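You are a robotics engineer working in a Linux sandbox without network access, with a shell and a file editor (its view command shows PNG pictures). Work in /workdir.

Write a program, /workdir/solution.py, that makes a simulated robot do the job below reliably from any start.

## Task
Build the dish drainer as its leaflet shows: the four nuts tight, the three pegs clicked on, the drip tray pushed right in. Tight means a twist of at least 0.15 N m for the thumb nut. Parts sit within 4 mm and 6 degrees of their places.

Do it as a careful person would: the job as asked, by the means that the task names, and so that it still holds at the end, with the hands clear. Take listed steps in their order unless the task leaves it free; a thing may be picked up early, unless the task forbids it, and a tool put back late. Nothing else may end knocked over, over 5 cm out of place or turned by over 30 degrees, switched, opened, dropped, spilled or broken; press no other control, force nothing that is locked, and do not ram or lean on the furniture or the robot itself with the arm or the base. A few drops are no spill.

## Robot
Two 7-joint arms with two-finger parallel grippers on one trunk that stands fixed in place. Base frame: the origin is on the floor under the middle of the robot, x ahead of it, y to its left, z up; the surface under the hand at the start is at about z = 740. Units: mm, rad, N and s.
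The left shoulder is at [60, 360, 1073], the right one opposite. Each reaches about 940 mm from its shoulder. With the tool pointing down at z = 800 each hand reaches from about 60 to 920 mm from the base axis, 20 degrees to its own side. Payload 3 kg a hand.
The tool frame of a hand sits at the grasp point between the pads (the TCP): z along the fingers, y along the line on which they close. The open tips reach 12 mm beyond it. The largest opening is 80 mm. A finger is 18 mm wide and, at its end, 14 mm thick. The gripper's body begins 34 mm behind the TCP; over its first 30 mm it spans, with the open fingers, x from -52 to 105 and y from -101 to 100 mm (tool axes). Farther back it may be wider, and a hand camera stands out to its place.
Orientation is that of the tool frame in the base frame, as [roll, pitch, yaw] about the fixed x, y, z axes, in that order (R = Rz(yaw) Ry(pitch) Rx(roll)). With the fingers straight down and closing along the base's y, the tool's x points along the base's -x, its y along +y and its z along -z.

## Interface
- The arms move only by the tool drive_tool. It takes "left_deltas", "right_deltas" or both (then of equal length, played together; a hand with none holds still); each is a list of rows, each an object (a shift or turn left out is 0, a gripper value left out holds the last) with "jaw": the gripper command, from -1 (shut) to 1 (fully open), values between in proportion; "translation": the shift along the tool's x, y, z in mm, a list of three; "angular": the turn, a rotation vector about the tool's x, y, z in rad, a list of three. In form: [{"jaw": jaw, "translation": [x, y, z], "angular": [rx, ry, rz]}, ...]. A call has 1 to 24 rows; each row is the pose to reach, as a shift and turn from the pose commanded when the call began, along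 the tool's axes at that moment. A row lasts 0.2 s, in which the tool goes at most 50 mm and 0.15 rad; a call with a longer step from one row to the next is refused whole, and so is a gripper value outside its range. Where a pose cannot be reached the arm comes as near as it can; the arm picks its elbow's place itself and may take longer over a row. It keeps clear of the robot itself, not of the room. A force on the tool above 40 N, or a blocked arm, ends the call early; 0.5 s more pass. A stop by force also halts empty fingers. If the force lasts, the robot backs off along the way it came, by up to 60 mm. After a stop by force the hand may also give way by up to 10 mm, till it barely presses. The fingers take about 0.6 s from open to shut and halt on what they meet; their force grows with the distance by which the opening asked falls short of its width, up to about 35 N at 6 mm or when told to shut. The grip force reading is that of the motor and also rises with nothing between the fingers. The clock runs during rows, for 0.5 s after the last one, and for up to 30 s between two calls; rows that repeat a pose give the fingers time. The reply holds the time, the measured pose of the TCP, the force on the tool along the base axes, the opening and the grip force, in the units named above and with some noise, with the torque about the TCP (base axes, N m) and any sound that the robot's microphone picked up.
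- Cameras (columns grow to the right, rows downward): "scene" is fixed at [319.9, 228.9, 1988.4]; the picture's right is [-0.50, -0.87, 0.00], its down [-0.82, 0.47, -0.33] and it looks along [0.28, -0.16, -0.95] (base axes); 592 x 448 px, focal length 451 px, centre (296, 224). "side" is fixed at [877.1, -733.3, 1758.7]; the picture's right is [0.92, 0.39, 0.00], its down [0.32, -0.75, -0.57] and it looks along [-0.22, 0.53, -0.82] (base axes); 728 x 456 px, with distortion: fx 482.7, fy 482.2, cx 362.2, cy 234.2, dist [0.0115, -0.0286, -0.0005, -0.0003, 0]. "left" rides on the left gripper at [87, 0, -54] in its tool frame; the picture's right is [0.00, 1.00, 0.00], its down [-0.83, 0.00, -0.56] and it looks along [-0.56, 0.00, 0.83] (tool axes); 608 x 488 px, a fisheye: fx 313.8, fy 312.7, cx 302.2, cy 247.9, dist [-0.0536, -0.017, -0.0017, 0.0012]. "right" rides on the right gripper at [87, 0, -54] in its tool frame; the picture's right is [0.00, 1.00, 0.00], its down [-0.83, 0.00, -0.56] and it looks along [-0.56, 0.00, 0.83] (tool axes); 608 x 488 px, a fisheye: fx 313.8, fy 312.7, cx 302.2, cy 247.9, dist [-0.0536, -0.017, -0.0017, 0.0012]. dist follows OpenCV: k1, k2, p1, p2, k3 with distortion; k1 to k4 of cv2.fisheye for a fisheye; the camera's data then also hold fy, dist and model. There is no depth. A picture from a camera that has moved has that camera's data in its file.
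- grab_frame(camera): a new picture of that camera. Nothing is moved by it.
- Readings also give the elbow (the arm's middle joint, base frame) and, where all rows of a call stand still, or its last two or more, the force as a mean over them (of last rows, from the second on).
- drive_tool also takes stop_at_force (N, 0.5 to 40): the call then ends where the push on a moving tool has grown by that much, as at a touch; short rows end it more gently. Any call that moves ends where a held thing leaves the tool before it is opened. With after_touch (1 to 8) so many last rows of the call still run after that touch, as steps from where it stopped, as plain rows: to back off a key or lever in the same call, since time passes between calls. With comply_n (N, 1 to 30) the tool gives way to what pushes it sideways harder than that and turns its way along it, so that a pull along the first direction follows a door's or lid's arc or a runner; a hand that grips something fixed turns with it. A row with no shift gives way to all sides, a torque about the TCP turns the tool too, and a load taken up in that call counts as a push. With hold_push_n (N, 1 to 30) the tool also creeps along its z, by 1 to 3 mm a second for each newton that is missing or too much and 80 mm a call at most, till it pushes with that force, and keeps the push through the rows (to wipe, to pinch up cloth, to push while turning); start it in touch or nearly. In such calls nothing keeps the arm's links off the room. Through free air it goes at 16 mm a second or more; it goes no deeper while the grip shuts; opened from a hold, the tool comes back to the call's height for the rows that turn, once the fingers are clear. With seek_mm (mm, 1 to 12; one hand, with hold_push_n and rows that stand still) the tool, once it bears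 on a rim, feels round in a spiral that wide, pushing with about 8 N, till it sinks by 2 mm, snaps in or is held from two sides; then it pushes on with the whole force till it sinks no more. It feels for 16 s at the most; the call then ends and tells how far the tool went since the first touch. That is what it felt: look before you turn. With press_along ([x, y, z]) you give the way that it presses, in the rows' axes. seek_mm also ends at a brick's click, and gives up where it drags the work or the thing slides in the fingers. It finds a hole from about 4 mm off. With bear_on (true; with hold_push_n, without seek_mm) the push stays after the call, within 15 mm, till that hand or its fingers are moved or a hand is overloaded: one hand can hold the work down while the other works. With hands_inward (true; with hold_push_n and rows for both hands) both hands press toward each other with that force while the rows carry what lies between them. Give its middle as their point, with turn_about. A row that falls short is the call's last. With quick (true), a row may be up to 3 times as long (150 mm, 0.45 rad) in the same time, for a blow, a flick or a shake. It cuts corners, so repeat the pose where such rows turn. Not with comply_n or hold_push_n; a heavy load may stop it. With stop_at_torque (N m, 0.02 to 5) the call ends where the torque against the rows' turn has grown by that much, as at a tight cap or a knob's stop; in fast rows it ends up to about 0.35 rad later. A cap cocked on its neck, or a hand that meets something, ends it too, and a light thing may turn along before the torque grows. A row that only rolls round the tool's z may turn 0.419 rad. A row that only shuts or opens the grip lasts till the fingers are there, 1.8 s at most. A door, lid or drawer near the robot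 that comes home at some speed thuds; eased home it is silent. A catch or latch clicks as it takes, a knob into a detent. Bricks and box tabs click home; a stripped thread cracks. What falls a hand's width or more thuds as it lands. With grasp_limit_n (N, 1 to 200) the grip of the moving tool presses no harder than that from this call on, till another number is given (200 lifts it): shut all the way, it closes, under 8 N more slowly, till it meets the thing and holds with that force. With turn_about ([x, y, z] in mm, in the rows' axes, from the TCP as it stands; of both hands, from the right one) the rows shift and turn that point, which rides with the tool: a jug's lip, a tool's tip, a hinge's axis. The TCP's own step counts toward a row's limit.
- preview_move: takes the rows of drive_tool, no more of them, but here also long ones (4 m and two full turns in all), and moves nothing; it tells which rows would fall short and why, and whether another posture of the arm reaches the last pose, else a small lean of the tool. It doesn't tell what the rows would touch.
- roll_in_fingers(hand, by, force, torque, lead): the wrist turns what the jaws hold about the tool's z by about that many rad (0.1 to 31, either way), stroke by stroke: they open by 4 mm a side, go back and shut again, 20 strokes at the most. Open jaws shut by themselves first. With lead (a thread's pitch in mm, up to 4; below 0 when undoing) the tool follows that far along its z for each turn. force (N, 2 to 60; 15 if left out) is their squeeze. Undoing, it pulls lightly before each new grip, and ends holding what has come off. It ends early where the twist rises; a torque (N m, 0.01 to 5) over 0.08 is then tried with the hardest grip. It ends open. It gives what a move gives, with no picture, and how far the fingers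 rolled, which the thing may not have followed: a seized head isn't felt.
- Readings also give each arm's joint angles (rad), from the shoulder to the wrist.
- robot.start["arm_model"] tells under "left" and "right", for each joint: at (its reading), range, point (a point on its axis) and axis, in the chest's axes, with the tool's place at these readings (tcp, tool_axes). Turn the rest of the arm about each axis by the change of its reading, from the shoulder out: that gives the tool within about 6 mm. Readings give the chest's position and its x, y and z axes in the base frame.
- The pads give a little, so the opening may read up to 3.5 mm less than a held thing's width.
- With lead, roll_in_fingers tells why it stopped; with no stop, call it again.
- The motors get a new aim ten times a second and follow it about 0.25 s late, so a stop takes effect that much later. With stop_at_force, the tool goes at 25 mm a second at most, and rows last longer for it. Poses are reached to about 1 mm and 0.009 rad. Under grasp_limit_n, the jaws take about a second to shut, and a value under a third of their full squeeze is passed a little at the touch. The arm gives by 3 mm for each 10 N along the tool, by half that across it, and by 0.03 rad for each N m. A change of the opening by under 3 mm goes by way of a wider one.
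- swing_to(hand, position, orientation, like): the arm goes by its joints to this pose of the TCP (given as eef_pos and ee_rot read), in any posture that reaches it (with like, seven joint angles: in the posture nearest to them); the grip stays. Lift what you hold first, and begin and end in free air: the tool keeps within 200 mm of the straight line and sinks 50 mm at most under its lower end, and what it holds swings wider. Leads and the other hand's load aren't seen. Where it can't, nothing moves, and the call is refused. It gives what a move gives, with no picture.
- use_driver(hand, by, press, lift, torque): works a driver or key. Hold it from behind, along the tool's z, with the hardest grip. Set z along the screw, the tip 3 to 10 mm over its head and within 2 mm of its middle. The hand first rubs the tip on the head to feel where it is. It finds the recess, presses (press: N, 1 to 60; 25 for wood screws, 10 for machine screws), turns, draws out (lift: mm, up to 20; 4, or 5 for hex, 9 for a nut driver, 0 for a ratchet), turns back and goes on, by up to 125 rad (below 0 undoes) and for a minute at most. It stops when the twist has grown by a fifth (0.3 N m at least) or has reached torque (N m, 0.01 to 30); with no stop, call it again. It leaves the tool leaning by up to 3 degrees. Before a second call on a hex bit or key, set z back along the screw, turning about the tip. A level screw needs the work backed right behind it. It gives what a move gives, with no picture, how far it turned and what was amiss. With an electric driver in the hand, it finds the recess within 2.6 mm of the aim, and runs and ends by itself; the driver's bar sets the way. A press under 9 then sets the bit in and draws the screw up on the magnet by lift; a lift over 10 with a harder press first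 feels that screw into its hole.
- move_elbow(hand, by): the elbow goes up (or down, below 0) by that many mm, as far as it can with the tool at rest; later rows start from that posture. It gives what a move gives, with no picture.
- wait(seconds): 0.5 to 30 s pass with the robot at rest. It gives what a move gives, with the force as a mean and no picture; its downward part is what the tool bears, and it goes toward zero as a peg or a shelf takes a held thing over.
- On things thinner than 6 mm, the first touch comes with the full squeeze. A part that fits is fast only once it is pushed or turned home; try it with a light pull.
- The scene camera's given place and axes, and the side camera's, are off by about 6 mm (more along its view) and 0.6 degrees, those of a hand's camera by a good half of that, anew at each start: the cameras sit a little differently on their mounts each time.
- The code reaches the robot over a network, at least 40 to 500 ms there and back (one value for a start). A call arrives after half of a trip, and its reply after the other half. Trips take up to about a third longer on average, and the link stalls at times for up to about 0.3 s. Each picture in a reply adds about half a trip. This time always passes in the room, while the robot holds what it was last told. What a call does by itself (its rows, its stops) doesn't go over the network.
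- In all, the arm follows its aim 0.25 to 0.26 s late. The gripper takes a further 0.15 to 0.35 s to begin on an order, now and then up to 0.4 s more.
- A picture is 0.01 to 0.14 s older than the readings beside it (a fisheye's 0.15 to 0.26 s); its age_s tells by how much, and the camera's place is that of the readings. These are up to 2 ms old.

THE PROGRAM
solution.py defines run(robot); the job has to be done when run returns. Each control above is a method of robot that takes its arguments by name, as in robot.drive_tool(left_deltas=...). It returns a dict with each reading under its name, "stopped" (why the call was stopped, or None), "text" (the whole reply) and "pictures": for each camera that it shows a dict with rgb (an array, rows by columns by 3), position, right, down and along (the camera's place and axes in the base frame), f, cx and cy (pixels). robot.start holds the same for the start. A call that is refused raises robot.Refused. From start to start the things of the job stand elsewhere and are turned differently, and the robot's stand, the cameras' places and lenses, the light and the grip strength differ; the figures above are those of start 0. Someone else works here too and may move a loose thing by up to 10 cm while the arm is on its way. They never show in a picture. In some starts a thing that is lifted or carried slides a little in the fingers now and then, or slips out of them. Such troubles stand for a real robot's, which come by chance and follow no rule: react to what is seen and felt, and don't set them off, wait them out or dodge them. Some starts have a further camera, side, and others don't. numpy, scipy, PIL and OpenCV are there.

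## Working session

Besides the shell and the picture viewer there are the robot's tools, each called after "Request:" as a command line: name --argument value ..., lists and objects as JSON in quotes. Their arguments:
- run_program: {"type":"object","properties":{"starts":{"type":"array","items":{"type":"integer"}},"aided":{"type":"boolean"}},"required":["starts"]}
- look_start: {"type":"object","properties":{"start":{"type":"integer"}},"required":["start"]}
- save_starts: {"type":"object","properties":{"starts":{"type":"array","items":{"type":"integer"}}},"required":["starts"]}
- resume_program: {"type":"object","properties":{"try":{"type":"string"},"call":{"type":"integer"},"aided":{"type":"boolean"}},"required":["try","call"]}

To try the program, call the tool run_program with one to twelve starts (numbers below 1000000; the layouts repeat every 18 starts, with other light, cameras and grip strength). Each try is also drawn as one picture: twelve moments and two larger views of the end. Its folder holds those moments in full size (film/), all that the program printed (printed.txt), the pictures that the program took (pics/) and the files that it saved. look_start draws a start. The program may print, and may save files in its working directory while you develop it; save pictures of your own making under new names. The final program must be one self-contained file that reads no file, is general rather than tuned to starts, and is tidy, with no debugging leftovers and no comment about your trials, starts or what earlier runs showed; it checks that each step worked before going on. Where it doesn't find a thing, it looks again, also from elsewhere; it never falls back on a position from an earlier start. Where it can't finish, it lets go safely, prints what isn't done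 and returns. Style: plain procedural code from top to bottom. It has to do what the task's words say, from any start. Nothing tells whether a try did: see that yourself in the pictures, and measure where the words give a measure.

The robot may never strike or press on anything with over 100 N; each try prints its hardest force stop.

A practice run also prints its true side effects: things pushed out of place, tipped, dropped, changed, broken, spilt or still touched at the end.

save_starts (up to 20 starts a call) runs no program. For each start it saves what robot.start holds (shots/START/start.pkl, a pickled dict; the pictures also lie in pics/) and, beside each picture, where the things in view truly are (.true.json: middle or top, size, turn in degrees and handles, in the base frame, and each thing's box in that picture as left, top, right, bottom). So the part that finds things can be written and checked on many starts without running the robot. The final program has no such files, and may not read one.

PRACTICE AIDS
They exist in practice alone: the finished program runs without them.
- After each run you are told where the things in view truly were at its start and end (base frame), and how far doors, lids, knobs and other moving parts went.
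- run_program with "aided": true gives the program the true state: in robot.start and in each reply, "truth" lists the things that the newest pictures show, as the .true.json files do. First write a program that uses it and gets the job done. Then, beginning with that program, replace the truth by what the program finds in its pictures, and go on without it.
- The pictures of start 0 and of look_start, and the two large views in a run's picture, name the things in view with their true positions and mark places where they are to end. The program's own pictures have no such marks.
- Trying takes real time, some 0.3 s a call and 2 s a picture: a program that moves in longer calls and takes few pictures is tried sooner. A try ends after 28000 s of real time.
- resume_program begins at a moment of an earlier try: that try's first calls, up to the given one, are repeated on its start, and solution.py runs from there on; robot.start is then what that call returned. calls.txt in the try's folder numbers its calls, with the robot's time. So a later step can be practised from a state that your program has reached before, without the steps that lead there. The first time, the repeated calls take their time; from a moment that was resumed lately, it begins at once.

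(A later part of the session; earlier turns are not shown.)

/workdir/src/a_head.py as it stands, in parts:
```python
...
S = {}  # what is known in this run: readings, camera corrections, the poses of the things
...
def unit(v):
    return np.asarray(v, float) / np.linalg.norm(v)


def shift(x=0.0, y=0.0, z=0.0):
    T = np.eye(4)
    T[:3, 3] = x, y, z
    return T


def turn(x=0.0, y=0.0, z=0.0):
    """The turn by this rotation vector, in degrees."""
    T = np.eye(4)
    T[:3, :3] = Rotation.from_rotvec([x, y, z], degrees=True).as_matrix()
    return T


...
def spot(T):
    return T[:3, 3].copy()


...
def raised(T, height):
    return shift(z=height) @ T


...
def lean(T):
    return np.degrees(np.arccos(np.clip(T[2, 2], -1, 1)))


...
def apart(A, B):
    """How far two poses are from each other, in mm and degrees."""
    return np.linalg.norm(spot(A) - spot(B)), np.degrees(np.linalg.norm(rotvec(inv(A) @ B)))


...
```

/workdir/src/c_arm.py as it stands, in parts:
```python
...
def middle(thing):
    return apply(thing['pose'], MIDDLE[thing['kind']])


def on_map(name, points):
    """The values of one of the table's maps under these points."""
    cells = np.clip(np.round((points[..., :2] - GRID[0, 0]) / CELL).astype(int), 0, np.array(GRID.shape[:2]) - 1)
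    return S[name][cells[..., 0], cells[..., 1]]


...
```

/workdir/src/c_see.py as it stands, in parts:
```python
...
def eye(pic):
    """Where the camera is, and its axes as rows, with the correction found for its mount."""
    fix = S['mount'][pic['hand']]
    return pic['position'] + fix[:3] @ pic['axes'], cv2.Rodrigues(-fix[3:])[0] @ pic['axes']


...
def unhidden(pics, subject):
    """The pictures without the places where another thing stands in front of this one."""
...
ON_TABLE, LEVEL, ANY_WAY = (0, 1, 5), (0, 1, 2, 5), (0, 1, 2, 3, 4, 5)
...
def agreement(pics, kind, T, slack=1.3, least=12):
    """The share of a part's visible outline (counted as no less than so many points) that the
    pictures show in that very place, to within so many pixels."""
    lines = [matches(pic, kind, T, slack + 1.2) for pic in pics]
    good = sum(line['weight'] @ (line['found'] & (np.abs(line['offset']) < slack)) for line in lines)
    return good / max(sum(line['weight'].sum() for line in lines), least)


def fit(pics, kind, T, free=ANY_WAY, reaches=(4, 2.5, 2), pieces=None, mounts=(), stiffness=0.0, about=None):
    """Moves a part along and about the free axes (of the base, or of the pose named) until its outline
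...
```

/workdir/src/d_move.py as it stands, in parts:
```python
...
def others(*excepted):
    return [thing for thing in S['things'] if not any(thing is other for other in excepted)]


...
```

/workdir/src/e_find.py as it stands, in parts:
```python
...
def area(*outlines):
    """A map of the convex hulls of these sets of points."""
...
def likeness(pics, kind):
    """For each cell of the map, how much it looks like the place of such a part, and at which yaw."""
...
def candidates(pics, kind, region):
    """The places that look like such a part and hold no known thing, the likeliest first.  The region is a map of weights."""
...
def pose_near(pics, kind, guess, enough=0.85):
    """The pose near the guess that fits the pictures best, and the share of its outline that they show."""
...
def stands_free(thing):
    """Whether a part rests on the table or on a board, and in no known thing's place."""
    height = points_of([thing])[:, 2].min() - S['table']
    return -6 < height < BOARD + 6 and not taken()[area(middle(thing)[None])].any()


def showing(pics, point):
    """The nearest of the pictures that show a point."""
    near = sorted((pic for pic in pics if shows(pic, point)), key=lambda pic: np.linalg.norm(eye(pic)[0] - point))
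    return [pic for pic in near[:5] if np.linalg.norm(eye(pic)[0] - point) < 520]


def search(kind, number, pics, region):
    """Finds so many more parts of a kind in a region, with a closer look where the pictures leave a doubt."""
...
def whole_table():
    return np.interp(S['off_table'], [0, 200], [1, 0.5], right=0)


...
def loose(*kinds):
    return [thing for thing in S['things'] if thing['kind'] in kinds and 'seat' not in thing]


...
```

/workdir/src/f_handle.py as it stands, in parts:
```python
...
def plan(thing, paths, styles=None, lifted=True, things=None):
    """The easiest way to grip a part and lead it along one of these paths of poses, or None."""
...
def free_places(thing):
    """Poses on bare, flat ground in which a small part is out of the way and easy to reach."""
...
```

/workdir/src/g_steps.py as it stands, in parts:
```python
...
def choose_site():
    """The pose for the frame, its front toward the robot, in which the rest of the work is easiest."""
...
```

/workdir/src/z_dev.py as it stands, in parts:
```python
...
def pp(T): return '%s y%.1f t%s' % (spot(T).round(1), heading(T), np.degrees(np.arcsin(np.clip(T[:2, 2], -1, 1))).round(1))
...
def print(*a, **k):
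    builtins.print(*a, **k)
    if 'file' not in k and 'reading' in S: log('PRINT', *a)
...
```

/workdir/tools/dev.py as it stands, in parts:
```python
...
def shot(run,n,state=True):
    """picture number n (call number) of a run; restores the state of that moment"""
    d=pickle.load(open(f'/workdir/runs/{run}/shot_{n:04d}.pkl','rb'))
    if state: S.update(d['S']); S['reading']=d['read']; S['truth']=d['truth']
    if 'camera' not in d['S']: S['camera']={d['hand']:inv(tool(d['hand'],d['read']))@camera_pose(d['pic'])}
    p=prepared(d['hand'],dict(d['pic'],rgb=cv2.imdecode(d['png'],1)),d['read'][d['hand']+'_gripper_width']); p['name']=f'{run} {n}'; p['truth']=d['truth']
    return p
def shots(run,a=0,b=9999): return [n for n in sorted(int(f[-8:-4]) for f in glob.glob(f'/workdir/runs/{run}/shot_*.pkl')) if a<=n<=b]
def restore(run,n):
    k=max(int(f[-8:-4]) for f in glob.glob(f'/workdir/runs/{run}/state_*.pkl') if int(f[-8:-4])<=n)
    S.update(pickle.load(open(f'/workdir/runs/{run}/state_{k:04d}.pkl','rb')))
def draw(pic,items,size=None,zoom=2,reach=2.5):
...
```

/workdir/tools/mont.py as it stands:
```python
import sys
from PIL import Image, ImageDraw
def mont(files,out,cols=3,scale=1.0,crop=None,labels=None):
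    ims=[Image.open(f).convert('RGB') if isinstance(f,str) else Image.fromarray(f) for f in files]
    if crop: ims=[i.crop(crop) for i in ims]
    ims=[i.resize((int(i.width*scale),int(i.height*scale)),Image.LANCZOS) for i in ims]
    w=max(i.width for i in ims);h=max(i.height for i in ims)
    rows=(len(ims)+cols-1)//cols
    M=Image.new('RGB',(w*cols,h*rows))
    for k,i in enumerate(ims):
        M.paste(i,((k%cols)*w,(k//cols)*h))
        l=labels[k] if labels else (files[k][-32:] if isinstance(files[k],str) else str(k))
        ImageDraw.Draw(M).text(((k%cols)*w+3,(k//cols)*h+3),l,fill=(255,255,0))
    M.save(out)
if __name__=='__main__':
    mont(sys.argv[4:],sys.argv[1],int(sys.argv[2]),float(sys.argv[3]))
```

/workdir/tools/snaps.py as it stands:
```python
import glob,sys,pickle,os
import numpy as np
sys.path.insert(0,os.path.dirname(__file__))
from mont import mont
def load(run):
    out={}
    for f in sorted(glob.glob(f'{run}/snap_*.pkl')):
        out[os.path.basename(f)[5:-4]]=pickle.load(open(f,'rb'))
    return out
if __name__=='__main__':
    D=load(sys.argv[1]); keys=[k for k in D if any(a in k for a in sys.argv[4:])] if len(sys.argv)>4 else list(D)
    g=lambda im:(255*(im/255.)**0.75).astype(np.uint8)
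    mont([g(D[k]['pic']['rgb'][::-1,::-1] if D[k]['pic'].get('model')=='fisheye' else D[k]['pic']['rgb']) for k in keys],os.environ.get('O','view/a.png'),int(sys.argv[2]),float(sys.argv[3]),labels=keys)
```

View /workdir/view/a.png

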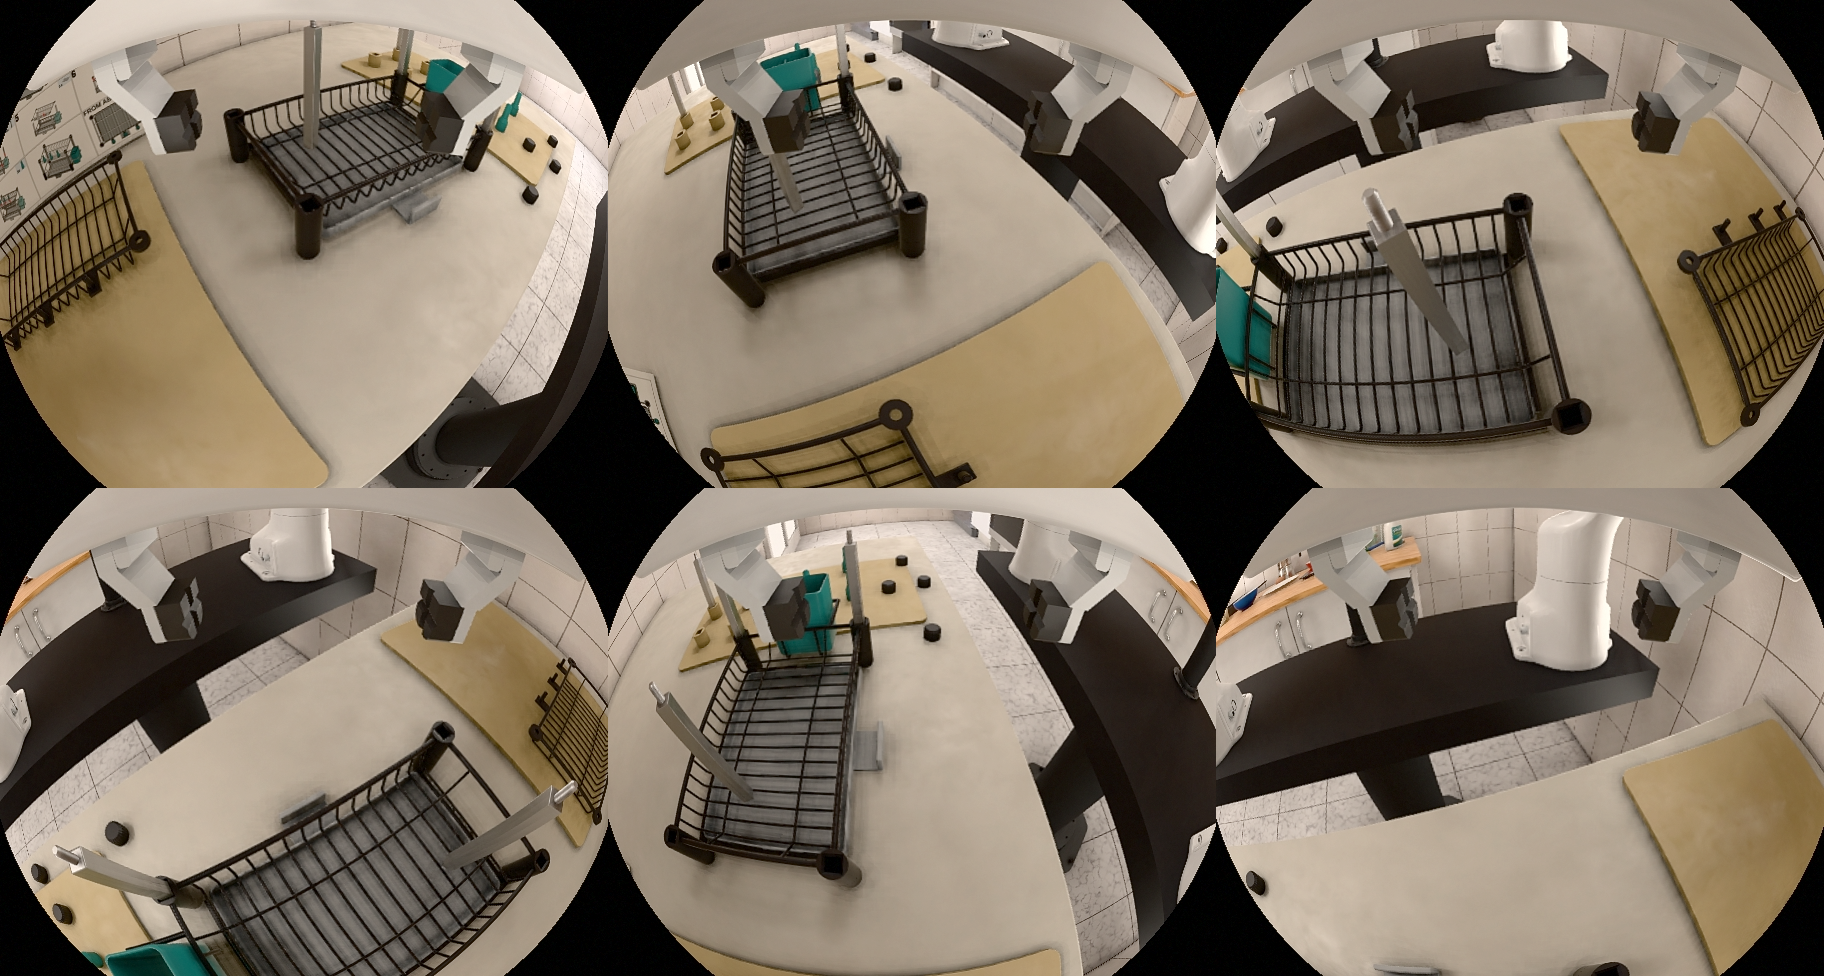

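```bash
cd /workdir; cat runs/028_start46/dev.log | cut -c1-330 | head -30; cat > /tmp/a.py <<'F'
import sys; sys.path.insert(0,'/workdir/tools')
from dev import *
run='028_start46'
ns=shots(run); print(ns)
restore(run,ns[-1])
ims=[]
for n in ns[-4:]:
    p=shot(run,n); ims.append(draw(p,[(t['kind'],t['pose']) for t in S['things'] if t['kind'] in('peg','nut')],zoom=1))
cv2.imwrite('view/a.png',np.hstack(ims[:2])[...,::-1])
for t in S['things']: print(t['kind'],pp(t['pose']))
peg=[t for t in loose('peg') if lean(t['pose'])>45][0]
S['site']=choose_site()[0]
t0=time.time()
for th in sorted(loose('nut','peg','cup'),key=lambda o:apart(o['pose'],peg['pose'])[0])[:5]:
    w=plan(th,[[p,raised(p,45)] for p in free_places(th)]); print(th['kind'],pp(th['pose']),w and (w['cost'],w['hand'],180-lean(w['style']['grip'])),time.time()-t0)
nut=min(loose('nut'),key=lambda o:apart(o['pose'],peg['pose'])[0]); S['things']=others(nut)
w=plan(peg,[[p,raised(p,45)] for p in free_places(peg)]); print(w and (w['cost'],w['hand'],180-lean(w['style']['grip'])))
F
OMP_NUM_THREADS=1 python3 /tmp/a.py
```

```text
   0.0 #0  == survey
  99.6 #41  calibrated [707.4  55.7 740.1] y2.0 t[0. 0.] {'right': array([-2.5,  1.2,  4.7, -1.7,  3.4, -5.2]), 'left': array([ 0.4, -1. ,  3.7, -8.5, -1. , -2.9])}
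  99.6 #41  found basket ['[662.5 499.9 748.6] y-87.4 t[0.2 0.1]']
 132.5 #51  found tray ['[430.  489.7 747.5] y-87.5 t[-0.4 -0.2]']
 132.5 #51  found cup ['[ 516.9 -304.7  748.2] y10.2 t[-0.2 -0.1]']
 161.2 #58  found post ['[ 638.3 -283.8  748.2] y-0.7 t[ 0.3 -0.2]', '[ 719.1 -194.   748.1] y-1.8 t[-0.1 -0. ]', '[ 638.9 -194.4  748.1] y-1.8 t[0.  0.2]', '[ 721.  -280.   748.4] y15.8 t[-0.9 -1.4]']
 161.2 #58  found peg ['[ 446.4 -108.2  753.6] y37.0 t[ 0.9 82.3]', '[ 455.6 -204.8  748.1] y0.0 t[0. 0.]', '[ 421.8 -336.1  748.1] y0.0 t[0. 0.]']
 161.2 #58  found nut ['[ 332.  -385.   748.1] y0.0 t[0. 0.]', '[ 389.  -252.9  748.1] y0.0 t[0. 0.]', '[ 295.5 -204.1  742.9] y19.3 t[-10.5  12.2]', '[415.  -83.  740.1] y0.0 t[0. 0.]']
 161.2 #58  == place_frame
 161.2 #58  site [570.   56.  740.1] y-90.0 t[0. 0.] ['peg', 'nut']
 161.2 #58  set aside peg
 209.9 #67    located peg [ 446.6 -108.3  753.5] y26.5 t[ 0.9 82.4] 1.00 ERR [ 0.1  0.5 -0.6] y1 tilt 97
 209.9 #67  PRINT Setback: the peg cannot be moved to a free place.
 209.9 #67  RECOVER
 217.6 #68  site [570.   56.  740.1] y-90.0 t[0. 0.] ['peg', 'nut']
 217.6 #68  set aside peg
 254.6 #73    located peg [ 446.4 -108.   753.6] y22.6 t[ 1.  82.1] 1.00 ERR [-0.1  0.7 -0.6] y-2 tilt 97
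 254.6 #73  PRINT Setback: the peg cannot be moved to a free place.
 254.6 #73  RECOVER
 260.9 #74  site [570.   56.  740.1] y-90.0 t[0. 0.] ['peg', 'nut']
 260.9 #74  set aside peg
 298.0 #79    located peg [ 446.2 -108.   753.9] y24.0 t[ 1.  82.1] 1.00 ERR [-0.3  0.7 -0.3] y-1 tilt 97
 298.0 #79  PRINT Setback: the peg cannot be moved to a free place.
 298.0 #79  RECOVER
 305.9 #80  site [570.   56.  740.1] y-90.0 t[0. 0.] ['peg', 'nut']
 305.9 #80  set aside peg
 343.0 #85    located peg [ 446.3 -108.1  753.7] y15.2 t[ 1.  82.4] 0.97 ERR [-0.1  0.6 -0.4] y5 tilt 97
 343.0 #85  PRINT Setback: the peg cannot be moved to a free place.
 343.0 #85  RECOVER
 351.0 #86  site [570.   56.  740.1] y-90.0 t[0. 0.] ['peg', 'nut']
[3, 5, 8, 10, 14, 16, 19, 21, 23, 26, 29, 34, 37, 41, 48, 51, 55, 58, 64, 67, 70, 73, 76, 79, 82, 85, 88, 91, 94, 97]
frame [707.4  55.7 740.1] y2.0 t[0. 0.]
basket [662.5 499.9 748.6] y-87.4 t[0.2 0.1]
tray [430.  489.7 747.5] y-87.5 t[-0.4 -0.2]
cup [ 516.9 -304.7  748.2] y10.2 t[-0.2 -0.1]
post [ 638.3 -283.8  748.2] y-0.7 t[ 0.3 -0.2]
post [ 719.1 -194.   748.1] y-1.8 t[-0.1 -0. ]
post [ 638.9 -194.4  748.1] y-1.8 t[0.  0.2]
post [ 721.  -280.   748.4] y15.8 t[-0.9 -1.4]
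peg [ 446.2 -108.   753.7] y14.2 t[ 1.  82.3]
peg [ 455.6 -204.8  748.1] y0.0 t[0. 0.]
peg [ 421.8 -336.1  748.1] y0.0 t[0. 0.]
nut [ 332.  -385.   748.1] y0.0 t[0. 0.]
nut [ 389.  -252.9  748.1] y0.0 t[0. 0.]
nut [ 295.5 -204.1  742.9] y19.3 t[-10.5  12.2]
nut [415.  -83.  740.1] y0.0 t[0. 0.]
holder [ 638.3 -283.8  748.2] y-0.7 t[ 0.3 -0.2]
holder [ 719.1 -194.   748.1] y-1.8 t[-0.1 -0. ]
holder [ 638.9 -194.4  748.1] y-1.8 t[0.  0.2]
holder [ 721.  -280.   748.4] y15.8 t[-0.9 -1.4]
 433.6 #58  site [570.   56.  740.1] y-90.0 t[0. 0.] ['peg', 'nut']
peg [ 446.2 -108.   753.7] y14.2 t[ 1.  82.3] None 3.0353219509124756
nut [415.  -83.  740.1] y0.0 t[0. 0.] (np.float64(1.4924326330446516), 'left', np.float64(0.0)) 4.071799039840698
peg [ 455.6 -204.8  748.1] y0.0 t[0. 0.] (np.float64(0.7210549334318463), 'right', np.float64(15.0)) 6.661239862442017
nut [ 389.  -252.9  748.1] y0.0 t[0. 0.] (np.float64(2.413583902885021), 'right', np.float64(0.0)) 9.679121017456055
nut [ 295.5 -204.1  742.9] y19.3 t[-10.5  12.2] (np.float64(3.044450182697447), 'left', np.float64(0.0)) 13.579159259796143
(np.float64(6.8525558729364295), 'right', np.float64(89.99999999999999))
```

View /workdir/view/a.png

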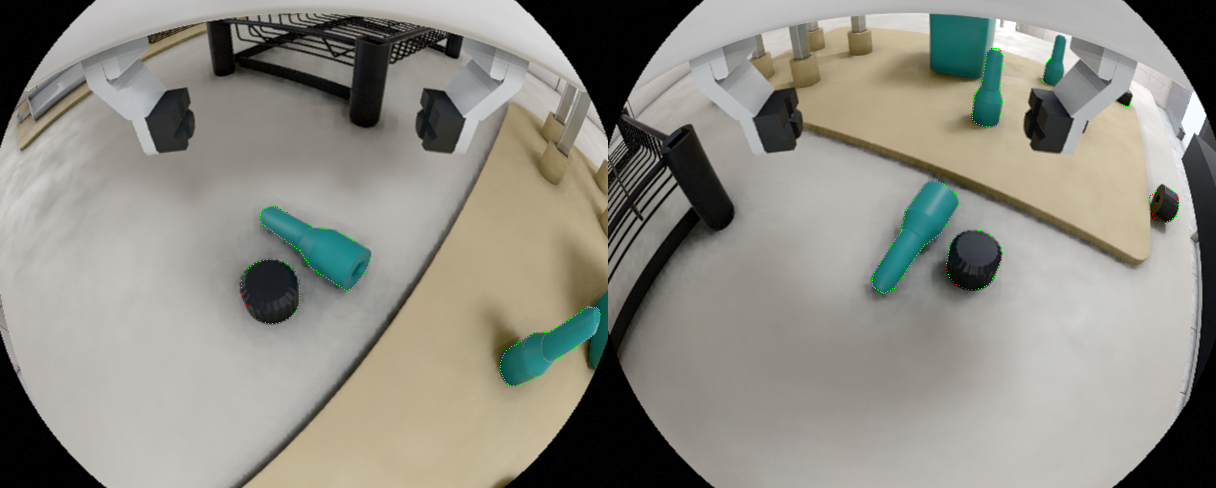

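```bash
cd /workdir; grep -n "tray\|!" runs/028_start35/dev.log | cut -c1-260 | head -14; grep -n "close_on" runs/028_start35/calls.log | grep "start_tray" | head -12 | cut -c1-330; echo; grep "#36[3-8] " runs/028_start29/calls.log | cut -c1-330;  head -12 runs/028_start35/dev.log | cut -c1-400
```

```text
4:  86.5 #42  found tray ['[456.7 366.1 747.5] y-90.0 t[-1.1 -0.2]']
10: 287.2 #112  found tray ['[456.6 366.1 746. ] y-90.1 t[-1. -0.]']
21: 428.0 #153  == fit_tray
22: 449.0 #163  located tray [457.1 365.7 747.4] y-90.0 t[-0.5 -0. ] 0.88 ERR [-0.   0.7 -0.7] y0 tilt 0
23: 467.7 #172  ! drive_tool stopped in row 1 (left hand): the force on the tool passed its limit at 40 N (the readings are from after the stop); the commanded pose is now the measured one [] [426.8 486.1 767.1] [ 1.85  0.09 17.62]
24: 467.7 #172  closed left tray cost 0.9 pitch 18 w 5.1 path 0
27: 500.1 #188  FIND AGAIN tray
28: 617.5 #237  found tray ['[455.8 366.4 747.1] y-89.8 t[-1.1 -0. ]']
29: 632.3 #242  located tray [456.1 366.  747.3] y-89.7 t[ 0.2 -0.1] 0.97 ERR [ 0.1 -0.1 -0.7] y0 tilt 0
31: 632.3 #242  PRINT Setback: the tray does not lie before the frame.
33: 641.7 #248  located tray [455.8 366.4 747. ] y-89.6 t[-0.5 -0.2] 0.91 ERR [-0.3  0.2 -1.1] y0 tilt 0
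34: 662.0 #258  closed left tray cost 0.9 pitch 18 w 2.5 path 0
37: 690.2 #272  located tray [374.7  -3.9 738.3] y-81.6 t[ 0.5 -0.1] 0.89 ERR [ 1.  -0.2 -1.6] y0 tilt 0
39: 699.9 #277  closed left tray cost 0.4 pitch 0 w 2.9 path 0
114: 455.1 #164 drive travel<close_on<take<start_tray<fit_tray drive_tool l 15 [-36.1 -76.1  23. ] {}  [474.  442.5 888.1] F [0.3 0.1 0. ] M [0.0, -0.01, -0.05] w 19.7 q [ 0.27  0.04 -0.44  2.54 -0.08  0.74 -1.44] e [ 153.  373. 1386.]
115: 458.5 #165 drive travel<close_on<take<start_tray<fit_tray drive_tool l 14 [43.2 -8.5 81.2] {}  [441.  485.6 813.4] F [ 0.3  0.4 -0.2] M [0.01, 0.03, 0.01] w 19.7 q [ 0.25  0.27 -0.52  2.52  0.09  0.68 -0.34] e [ 218.  358. 1359.]
116: 461.7 #167 drive move<close_on<take<start_tray<fit_tray drive_tool l 9 [ 0. -0. 50.] {'stop_at_force': 8}  [427.8 484.9 766.4] F [-0.3 -0.2  4.4] M [-0.07, -0.03, -0.02] w 19.3 q [ 0.2   0.4  -0.44  2.53  0.19  0.55 -0.41] e [ 251.  358. 1336.]
117: 462.9 #168 drive move<settle<close_on<take<start_tray<fit_tray drive_tool l 3 [0.6 0.3 1.5] {}  [427.8 485.1 766.4] F [ 0.98 -1.96  5.72] M [-0.13, -0.01, 0.02] w 19.5 q [ 0.19  0.4  -0.44  2.53  0.19  0.55 -0.41] e [ 251.  358. 1336.]
118: 464.1 #169 drive move<settle<close_on<take<start_tray<fit_tray drive_tool l 3 [0.6 0.1 1.5] {}  [427.7 485.  766.4] F [ 2.44 -0.57  7.6 ] M [-0.09, -0.06, 0.02] w 19.6 q [ 0.19  0.4  -0.44  2.53  0.19  0.55 -0.41] e [ 255.  356. 1336.]
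119: 465.2 #170 drive move<settle<close_on<take<start_tray<fit_tray drive_tool l 3 [0.5 0.2 1.5] {}  [427.2 485.6 766.1] F [ 2.5  -1.8  10.05] M [-0.18, -0.09, 0.05] w 19.5 q [ 0.19  0.4  -0.44  2.53  0.19  0.55 -0.42] e [ 255.  357. 1336.]
120: 466.4 #171 drive move<settle<close_on<take<start_tray<fit_tray drive_tool l 3 [ 0.1 -0.3  0.7] {}  [427.1 485.5 766.1] F [ 3.09 -0.64 12.52] M [-0.2, -0.06, 0.03] w 19.8 q [ 0.19  0.4  -0.44  2.54  0.19  0.54 -0.42] e [ 255.  357. 1336.]
121: 467.7 #172 drive grip<close_on<take<start_tray<fit_tray drive_tool l 3 [0. 0. 0.] {'grasp_limit_n': 200} STOP stopped in row 1 (left hand): the force on the tool passed its limit at 40 N (the readings [426.8 486.1 767.1] F [ 1.85  0.09 17.62] M [-0.03, 0.0, 0.02] w 5.1 q [ 0.19  0.39 -0.44  2.54  0.19  0.54 -0.42] e [ 253. 
172: 648.2 #249 drive travel<close_on<take<start_tray<fit_tray drive_tool l 15 [-37.4 -78.4  24.2] {}  [472.1 444.6 887.1] F [-0.1  0.7  0.6] M [0.01, 0.01, -0.01] w 19.8 q [ 0.45  0.04 -0.63  2.55 -0.1   0.73 -1.42] e [ 153.  368. 1385.]
173: 651.6 #250 drive travel<close_on<take<start_tray<fit_tray drive_tool l 14 [40.4 -9.5 81.7] {}  [438.8 485.3 813.4] F [ 0.4  0.5 -0.4] M [0.0, -0.01, -0.01] w 19.8 q [ 0.45  0.31 -0.7   2.52  0.19  0.7  -0.41] e [ 227.  340. 1356.]
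174: 652.5 #251 raise_elbow travel<close_on<take<start_tray<fit_tray move_elbow l 0 [] {'hand': 'left', 'by': 14.723697716828838}  [438.7 485.3 813.5] F [-0.2  0.4 -0.8] M [-0.01, 0.03, 0.0] w 19.8 q [ 0.45  0.31 -0.7   2.52  0.19  0.7  -0.41] e [ 227.  340. 1356.]
175: 655.7 #253 drive move<close_on<take<start_tray<fit_tray drive_tool l 9 [ 0. -0. 50.] {'stop_at_force': 8}  [423.8 485.9 766.2] F [0.9 0.2 1. ] M [0.0, -0.01, 0.0] w 19.6 q [ 0.37  0.44 -0.58  2.53  0.32  0.57 -0.5 ] e [ 259.  332. 1329.]

 785.9 #363 drive move<take<fetch<mount<fit_nut drive_tool l 8 [  0.   0. -45.] {'stop_at_force': 20}  [ 338.  -348.1  800.1] F [-1.  -0.2 -0.3] M [0.0, 0.04, 0.0] w 24.9 q [ 1.    1.06  0.31  1.16 -0.33  0.97  1.35] e [ 211.   81. 1158.]
 799.8 #365 drive travel<hover<mount<fit_nut drive_tool l 10 [-151.5  123.3 -174.9] {}  [ 485.  -223.5  974.4] F [ 0.2 -0.5  0.3] M [0.05, -0.02, -0.02] w 24.9 q [ 0.68  0.67  0.36  1.38 -0.27  1.15  0.77] e [ 243.  172. 1272.]
 802.3 #366 drive travel<hover<mount<fit_nut drive_tool l 10 [-71.5 316.   11.3] {}  [659.3  49.7 970.9] F [ 0.   0.1 -0.1] M [-0.01, 0.0, 0.0] w 24.9 q [ 0.14  0.52  0.4   1.65 -0.23  1.03 -0.18] e [ 274.  296. 1309.]
 814.8 #367 drive travel<put_down<recover drive_tool l 10 [ -80.5 -356.7   -4.5] {}  [ 462.7 -254.9  978.9] F [-0.3  0.2  0.1] M [-0.03, 0.04, -0.02] w 24.9 q [ 0.73  0.71  0.37  1.3  -0.22  1.17  0.9 ] e [ 239.  162. 1263.]
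 817.3 #368 drive travel<put_down<recover drive_tool l 10 [  98.6 -114.7  183.6] {}  [ 337.1 -352.4  798.3] F [-1.1 -1.   0.4] M [-0.02, 0.02, -0.01] w 24.9 q [ 1.01  1.08  0.3   1.13 -0.32  0.98  1.34] e [ 207.   77. 1155.]
   0.0 #0  == survey
  86.5 #42  calibrated [601.6 -13.5 739.9] y10.6 t[0. 0.] {'right': array([ 3.4,  1.3, -1. ,  0.2, -3.9,  4.2]), 'left': array([-1.2, -0.9, -0.6, -1.6,  6.3,  5.6])}
  86.5 #42  found basket ['[710.3 403.6 747.8] y-92.8 t[-0.  -0.1]']
  86.5 #42  found tray ['[456.7 366.1 747.5] y-90.0 t[-1.1 -0.2]']
 109.3 #47  found cup ['[ 934.6 -299.7  740.1] y23.7 t[-0.3 -0.3]']
 203.5 #71  PRINT Setback: a post is nowhere to be seen.
 203.5 #71  RECOVER
 287.2 #112  calibrated [601.6 -13.5 739.6] y10.6 t[0. 0.] {'right': array([ 2.4,  0.3, -0.7, -1.8, -1.2,  5. ]), 'left': array([-0.5, -1.2, -0.2, -2.1,  3.7,  5.4])}
 287.2 #112  found basket ['[710.5 403.6 747. ] y-92.9 t[-0. -0.]']
 287.2 #112  found tray ['[456.6 366.1 746. ] y-90.1 t[-1. -0.]']
 307.1 #117  found cup ['[ 934.7 -299.8  739.9] y23.6 t[-0.3 -0.5]']
 307.1 #117  found post ['[ 689.4 -335.6  747.6] y-0.5 t[0.  0.3]', '[ 688.9 -245.   747.6] y-2.3 t[0.1 0.1]', '[ 769.7 -335.9  747.6] y-1.0 t[-0.1  0.2]', '[ 769.2 -244.2  747.6] y0.6 t[-0.1 -0.2]']
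```

```bash
cd /workdir; for d in runs/02[78]_*; do grep -B1 "grip<close_on.*start_tray" $d/calls.log | grep -v "^--" | sed -E 's/.*drive ([a-z_<]*) .*\}  ?(STOP.*\(the readings)? *(\[[^]]*\]) F (\[[^]]*\]).* w ([0-9.]*) .*/\3 F\4 w\5/' | tr '\n' ' ' | sed 's/  */ /g'; grep "closed.*tray" $d/dev.log | awk '{printf " p%s", $9}'; echo; done | cut -c1-420
```

```text
[598. 490.8 765.3] F[-0.28 0.26 0.1 ] w20.3 [598.1 490.8 765.3] F[-0.03 -0.14 0.13] w2.8 [450.5 68.7 757.6] F[-0.16 -0.11 0.28] w20.5 [449.6 68.4 757.4] F[-0.11 -0.18 -0.23] w2.8  p0 p0
[495.8 257.6 763.6] F[ 3.73 1.52 22.47] w20.3 [494.4 257.3 763.4] F[ 1.35 0.87 23.34] w2.6 [440.3 81.7 757.5] F[ 0.15 0.02 -0.3 ] w20.2 [440.3 81.8 757.5] F[0.06 0.34 0.17] w2.7  p0 p0
[477. 343.8 766.3] F[ 0.08 0.26 -0.13] w17.9 [476.1 343. 766.6] F[ 0.04 -0.17 0.35] w2.5 [338.4 105.5 756.8] F[-0.08 -0.24 0.04] w19.7 [338.4 105.6 756.8] F[ 0.02 -0.14 0.06] w2.9  p0 p0
[450.8 359. 766.3] F[-0.45 -0.07 0.18] w18.3 [450.7 359. 766.4] F[-0.06 0.19 0.38] w3.1 [337.5 64.8 756.3] F[-0.24 0.43 0.04] w20.3 [337.5 64.8 756.3] F[-0.33 0.01 0.43] w3.0  p0 p0
[505.5 441.2 764.4] F[-0.29 0.84 2.81] w19.8 [505. 441.2 764.5] F[-0.09 -0.16 3.21] w2.9 [344.4 -50.7 756.3] F[-0.08 0.27 0.65] w19.7 [344.4 -50.7 756.6] F[0.12 0.24 0.95] w2.6  p0 p0
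 237.5 #90 drive move<close_on<take<start_tray<fit_tray drive_tool l 9 [ 0. 0. 50.] {'stop_at_force': 8} STOP stopped in row 9 (left hand): the force on the tool changed by as much as was asked; the c [340.3 510.2 764.4] F [-0.1 0.1 1. ] M [-0.01, 0.0, -0.01] w 19.9 q [-0.54 0.27 0.18 2.9 0.58 -0.07 -0.78] e [ 205. 430. 1356.] [340.2 510.2 764.5] F[ 0.09 -0.18 0.7 ] w2.9 [430.1 196.2 756.5] F[ 0.15 -0.19 -0.08] w20.1


[429.4 494.5 764.1] F[ 0.9 -1.01 2.53] w20.0 [429.3 494.7 764.4] F[-0.08 0.18 3.59] w2.6 [347. 67.7 756.5] F[-0.21 -0.12 0.07] w20.4 [346.7 67.3 756.6] F[-0.08 0.12 0.49] w2.3  p0 p0
[451.4 359.1 766.6] F[-0.1 -0.06 0.32] w18.6 [451.4 359.3 766.6] F[-0.18 0.05 0.06] w2.7 [337.1 66.1 756.8] F[-0.04 -0.14 -0.19] w20.5 [337. 66.2 756.8] F[0.19 0.08 0.19] w2.6  p0 p0
[405.1 499.8 765.4] F[ 0.06 -0.28 -0.21] w18.0 [405.1 499.9 765.4] F[0. 0.15 0.28] w2.8 [324.9 -68.9 756.4] F[ 0.27 -0.18 0.04] w20.4 [324.7 -68.6 757.3] F[0.13 0.04 0.93] w2.6  p0 p0
[450.3 323.6 765.7] F[0.1 0.01 0.01] w19.8 [450.4 324.1 765.7] F[-0.02 -0.11 0.02] w2.3 [ 340.3 -122.4 756.6] F[-0.14 -0.28 -0.35] w20.7 [ 340.3 -122.5 756.6] F[-0.02 0.05 0.23] w2.6  p0 p0
[321.9 506.4 766.4] F[ 0.11 -0.42 0.37] w19.7 [321.9 506.4 766.4] F[ 0.18 -0.12 0.29] w2.5 [433.4 193.6 756.2] F[0. 0.8 1.3] w20.1 [433.4 193.7 756.6] F[ 0.23 -0.53 1.09] w2.5  p18 p0
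 261.6 #112 drive move<close_on<take<start_tray<fit_tray drive_tool l 9 [-1.6 0.5 52.1] {'stop_at_force': 8} STOP stopped in row 9 (left hand): the force on the tool changed by as much as was asked; the c [443.9 466.7 764.1] F [-0.9 0.8 -0.1] M [0.02, 0.01, 0.02] w 20.3 q [ 0.1 0.37 -0.25 2.65 0.6 0.16 -0.78] e [ 246. 360. 1336.] [443.9 466.7 764.2] F[-0.2 -0.07 0.5 ] w2.5 [337.7 28.3 756.8] F[0.17 0.13 0.01] w20.1 [
[355.7 563.4 766. ] F[-3.31 2.85 23.26] w19.5 [356.6 563.5 766.3] F[-1.6 2.95 23.34] w3.0 [313.8 -63.4 756.3] F[ 0.36 -0.95 2.39] w20.2 [314. -63.5 756.6] F[ 0.06 -0.21 3.79] w2.7  p18 p0
[483.9 280.1 766.6] F[-0.13 0.31 0.02] w20.0 [483.1 280.3 766.6] F[-0.09 -0.29 0.73] w2.7 [338.1 76.5 757.5] F[-0.01 0.24 0. ] w19.5 [338. 76.5 757.5] F[-0.06 0.13 0.44] w2.7  p0 p0
[466.3 319.4 765.4] F[-0.26 0.12 0.07] w20.2 [466.2 319.4 765.4] F[0.25 0.13 0.18] w2.6 [339.1 -76.6 756.7] F[ 0.03 -0.3 -0.1 ] w20.2 [339.1 -76.7 756.7] F[ 0.18 -0.26 -0.12] w2.6  p0 p0
[464.2 349.6 766.2] F[-0.43 0.21 -0.02] w20.2 [464.2 349.6 766.2] F[ 0.16 0. -0.16] w2.9 [351.6 10. 756.5] F[ 0.2 0.3 -0.39] w19.6 [351.5 10.1 756.5] F[-0.14 0.16 0.05] w2.5  p0 p0
[427.1 485.5 766.1] F[ 3.09 -0.64 12.52] w19.8 [426.8 486.1 767.1] F[ 1.85 0.09 17.62] w5.1 [424.9 485.5 766. ] F[-3.59 -1.52 13.02] w20.2 [426.2 486. 766.1] F[-1.94 -0.48 12.67] w2.5 [ 362.3 -126.3 756.4] F[-0.06 -0.1 0.19] w19.6 [ 362.3 -126.3 756.6] F[ 0.08 -0.19 0.66] w2.9  p18 p18 p0
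```

```bash
cd /workdir; cat > /tmp/a.py <<'F'
import sys; sys.path.insert(0,'/workdir/tools')
from dev import *
run='028_start35'
ns=shots(run,0,47); print(ns)
restore(run,300)
pics=[shot(run,n) for n in ns]
S['floor']=950
pics=[shot(run,n) for n in ns]
print([t['kind'] for t in S['things']])
shot(run,shots(run,48,71)[0]); print([(t['kind'],pp(t['pose'])) for t in S['things']])
pics=[shot(run,n,False) for n in ns]
allT=[t for t in pickle.load(open('shots/17/start.pkl','rb')).get('truth',[])] if os.path.exists('shots/17/start.pkl') else []
for n in shots(run,48,71):
    p=shot(run,n); print(n, spot(p['tool']).round(), [pp(t['pose']) for t in S['things'] if t['kind']=='post'])
shot(run,shots(run,48,71)[0])
sc,_=likeness(pics,'post')
g=candidates(pics,'post',whole_table())
for k in range(10):
    T=next(g); th={'kind':'post','pose':T}; near=unhidden(showing(pics,middle(th)),th)
    P,sh=pose_near(near,'post',T,.7); print(pp(T),'%.2f'%sc[area(spot(T)[None])][0],len(near),pp(P),'%.2f'%sh)
F
OMP_NUM_THREADS=1 python3 /tmp/a.py
```

```text
[4, 7, 10, 12, 16, 18, 21, 23, 25, 27, 31, 36, 39, 42, 44, 47]
['frame', 'basket', 'tray']
[('frame', '[601.6 -13.5 739.9] y10.6 t[0. 0.]'), ('basket', '[710.3 403.6 747.8] y-92.8 t[-0.  -0.1]'), ('tray', '[456.7 366.1 747.5] y-90.0 t[-1.1 -0.2]'), ('cup', '[ 934.6 -299.7  740.1] y23.7 t[-0.3 -0.3]'), ('post', '[ 689.3 -335.8  748. ] y-1.0 t[0.1 0.6]'), ('post', '[ 769.4 -335.   748. ] y-0.3 t[0.1 0.2]'), ('post', '[ 769.5 -244.7  748. ] y1.5 t[-0.   0.1]')]
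49 [ 661. -194.  995.] ['[ 689.3 -335.8  748. ] y-1.0 t[0.1 0.6]', '[ 769.4 -335.   748. ] y-0.3 t[0.1 0.2]', '[ 769.5 -244.7  748. ] y1.5 t[-0.   0.1]']
52 [ 620. -306.  976.] ['[ 689.3 -335.8  748. ] y-1.0 t[0.1 0.6]', '[ 769.4 -335.   748. ] y-0.3 t[0.1 0.2]', '[ 769.5 -244.7  748. ] y1.5 t[-0.   0.1]']
55 [ 458. -407.  992.] ['[ 689.3 -335.8  748. ] y-1.0 t[0.1 0.6]', '[ 769.4 -335.   748. ] y-0.3 t[0.1 0.2]', '[ 769.5 -244.7  748. ] y1.5 t[-0.   0.1]']
58 [ 411. -401. 1002.] ['[ 689.3 -335.8  748. ] y-1.0 t[0.1 0.6]', '[ 769.4 -335.   748. ] y-0.3 t[0.1 0.2]', '[ 769.5 -244.7  748. ] y1.5 t[-0.   0.1]']
62 [ 769.  356. 1062.] ['[ 689.3 -335.8  748. ] y-1.0 t[0.1 0.6]', '[ 769.4 -335.   748. ] y-0.3 t[0.1 0.2]', '[ 769.5 -244.7  748. ] y1.5 t[-0.   0.1]']
64 [ 733.   93. 1049.] ['[ 689.3 -335.8  748. ] y-1.0 t[0.1 0.6]', '[ 769.4 -335.   748. ] y-0.3 t[0.1 0.2]', '[ 769.5 -244.7  748. ] y1.5 t[-0.   0.1]']
69 [ 704. -338.  991.] ['[ 689.3 -335.8  748. ] y-1.0 t[0.1 0.6]', '[ 769.4 -335.   748. ] y-0.3 t[0.1 0.2]', '[ 769.5 -244.7  748. ] y1.5 t[-0.   0.1]']
71 [ 717. -240.  977.] ['[ 689.3 -335.8  748. ] y-1.0 t[0.1 0.6]', '[ 769.4 -335.   748. ] y-0.3 t[0.1 0.2]', '[ 769.5 -244.7  748. ] y1.5 t[-0.   0.1]']
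[ 690.  -246.   747.9] y0.0 t[0. 0.] 0.35 5 [ 689.9 -245.6  748. ] y-6.6 t[-0.5  0.5] 0.74
[882.  330.  739.9] y0.0 t[0. 0.] 0.23 2 [893.  333.6 738.7] y28.6 t[ 1.8 -1. ] 0.83
[ 399.  -411.   747.9] y0.0 t[0. 0.] 0.17 2 [ 398.9 -416.5  764.1] y-21.5 t[-0.1  1.6] 0.52
[855.  306.  739.9] y0.0 t[0. 0.] 0.19 2 [854.4 303.5 741.1] y36.6 t[-0.2  0.9] 0.73
[864.  345.  739.9] y0.0 t[0. 0.] 0.18 1 [858.5 344.8 733.8] y3.4 t[-1.7  2.3] 0.76
[ 777.  -351.   747.9] y0.0 t[0. 0.] 0.15 4 [ 775.3 -357.7  748.5] y47.5 t[-1.7  4.1] 0.27
[ 699.  -351.   747.9] y0.0 t[0. 0.] 0.13 5 [ 685.5 -335.9  734. ] y42.4 t[2.7 0.1] 0.58
[ 765.  -318.   747.9] y0.0 t[0. 0.] 0.13 5 [ 768.6 -330.9  748.1] y45.9 t[-0.2  0.4] 0.50
[921.  345.  739.9] y0.0 t[0. 0.] 0.18 2 [916.8 342.9 766.2] y32.6 t[3.7 3.2] 0.52
[ 306.  -423.   739.9] y0.0 t[0. 0.] 0.15 2 [ 307.4 -424.7  762.1] y46.3 t[0.4 2.3] 0.60
```

```bash
cd /workdir; cat > /tmp/a.py <<'F'
import sys; sys.path.insert(0,'/workdir/tools')
from dev import *
run='028_start35'
restore(run,300)
shot(run,49)
pics=[shot(run,n,False) for n in shots(run,0,52)]
T=shift(690,-246,747.9); th={'kind':'post','pose':T}; near=unhidden(showing(pics,middle(th)),th)
P,sh=pose_near(near,'post',T,.7); print(pp(P),sh,[(p['name'],round(agreement([p],'post',P),2)) for p in near])
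P2=shift(688.9,-245,748)@turn(z=-2.3); P2=fit(near,'post',P2,ANY_WAY,(2,2)); print(pp(P2),agreement(near,'post',P2))
cv2.imwrite('view/a.png',np.hstack([draw(p,[('post',P)],380,2) for p in near])[...,::-1])
F
OMP_NUM_THREADS=1 python3 /tmp/a.py; grep -h "located post" runs/02[78]_*/dev.log | awk '{for(i=1;i<=NF;i++) if($i=="ERR") print $(i-1)}' | sort -n | tr '\n' ' '
```

```text
[ 689.4 -244.9  748. ] y-7.6 t[-0.1  0.3] 0.7207149039815138 [('028_start35 36', np.float64(0.5)), ('028_start35 47', np.float64(0.67)), ('028_start35 44', np.float64(0.96)), ('028_start35 52', np.float64(0.72)), ('028_start35 49', np.float64(0.88))]
[ 689.3 -244.5  748.3] y-7.5 t[-0. -0.] 0.6927866020956828
0.69 0.77 0.77 0.82 0.82 0.83 0.83 0.84 0.85 0.86 0.86 0.86 0.86 0.86 0.86 0.86 0.87 0.87 0.87 0.87 0.87 0.88 0.88 0.88 0.89 0.89 0.89 0.89 0.89 0.89 0.89 0.89 0.89 0.89 0.89 0.89 0.89 0.90 0.90 0.90 0.90 0.90 0.91 0.91 0.91 0.91 0.91 0.91 0.91 0.91 0.91 0.91 0.92 0.92 0.92 0.92 0.93 0.93 0.94 0.94 0.94 0.94 0.95 0.95 0.95 0.95 0.95 0.95 
```

View /workdir/view/a.png

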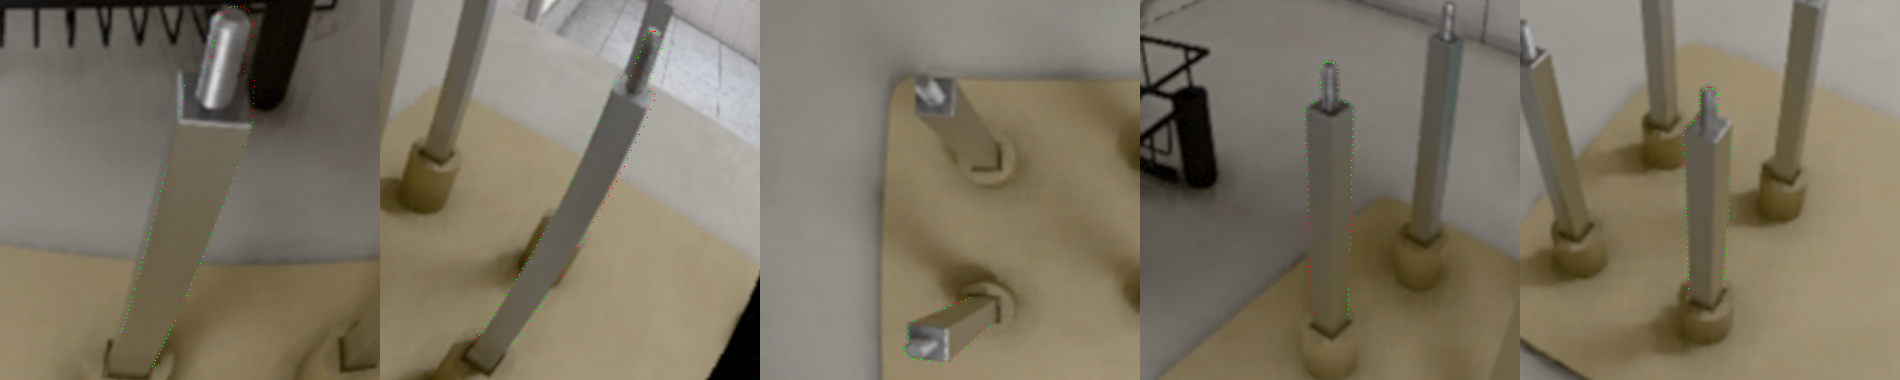

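```bash
cd /workdir; cat > /tmp/a.py <<'F'
import sys,re; sys.path.insert(0,'/workdir/tools')
from dev import *
for run in sys.argv[1:]:
    log=open(f'runs/{run}/dev.log').read()
    m=re.search(r'#(\d+)\s+== place_frame',log); n=int(m.group(1)); first=[int(x) for x in re.findall(r'#(\d+)\s+RECOVER',log) if int(x)<n]
    restore(run,n); things=S['things']
    pics=[shot(run,k,False) for k in shots(run,first[-1] if first else 0,n)]
    S['things']=[t for t in things if t['kind'] not in('peg','nut','holder')]
    g=candidates(pics,'post',whole_table()); out=[]
    for k in range(8):
        T=next(g); th={'kind':'post','pose':T}; near=unhidden(showing(pics,middle(th)),th)
        rays=np.array([unit(eye(p)[0]-middle(th)) for p in near]).reshape(-1,3)
        if (rays@rays.T).min(initial=1)>0.97: continue
        th['pose'],sh=pose_near(near,'post',T,.7)
        if sh>0.55 and stands_free(th): out.append('%s %.2f c%.2f %s'%(spot(th['pose']).round(),sh,(rays@rays.T).min(),'BOARD' if on_map('off_boards',middle(th))<0 else ''))
    print(run,out,flush=True)
F
export OMP_NUM_THREADS=1; R=$(cd runs; ls -d 02[78]_*); python3 /tmp/a.py $(echo $R | cut -d' ' -f1-10) > /tmp/o1 & python3 /tmp/a.py $(echo $R | cut -d' ' -f11-20) > /tmp/o2; wait; cat /tmp/o1 /tmp/o2
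```

```text
027_start18 ['[ 839. -295.  749.] 0.81 c0.37 BOARD']
027_start20 ['[ 923. -387.  749.] 0.72 c0.51 BOARD', '[ 900. -388.  743.] 0.59 c0.41 BOARD', '[ 389. -444.  749.] 0.56 c0.71 ']
027_start22 []
027_start23 ['[ 242. -582.  741.] 0.56 c0.86 ']
027_start25 []
027_start27 []
027_start34 ['[ 289. -669.  748.] 0.67 c0.86 ', '[ 289. -616.  742.] 0.67 c0.80 ', '[ 291. -484.  735.] 0.61 c0.63 ']
028_start24 ['[866. 304. 741.] 0.58 c0.35 ', '[ 689. -323.  748.] 0.55 c0.31 BOARD']
028_start26 ['[917. 154. 739.] 0.61 c0.84 ', '[300. 386. 742.] 0.62 c0.71 ']
028_start27 []
028_start29 ['[ 692. -425.  748.] 0.57 c0.18 BOARD', '[281. 435. 749.] 0.56 c0.78 ']
028_start31 ['[799. 362. 748.] 0.61 c0.39 ', '[820. 470. 754.] 0.57 c0.44 ']
028_start32 ['[855. 137. 739.] 0.55 c0.72 ']
028_start33 []
028_start34 []
028_start35 ['[896. 332. 737.] 0.72 c0.73 ', '[866. 318. 739.] 0.59 c0.69 ']
028_start46 ['[837. 451. 749.] 0.58 c0.46 ']Traceback (most recent call last):
  File "/tmp/a.py", line 5, in <module>
    m=re.search(r'#(\d+)\s+== place_frame',log); n=int(m.group(1)); first=[int(x) for x in re.findall(r'#(\d+)\s+RECOVER',log) if int(x)<n]
                                                       ^^^^^^^
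AttributeError: 'NoneType' object has no attribute 'group'
```

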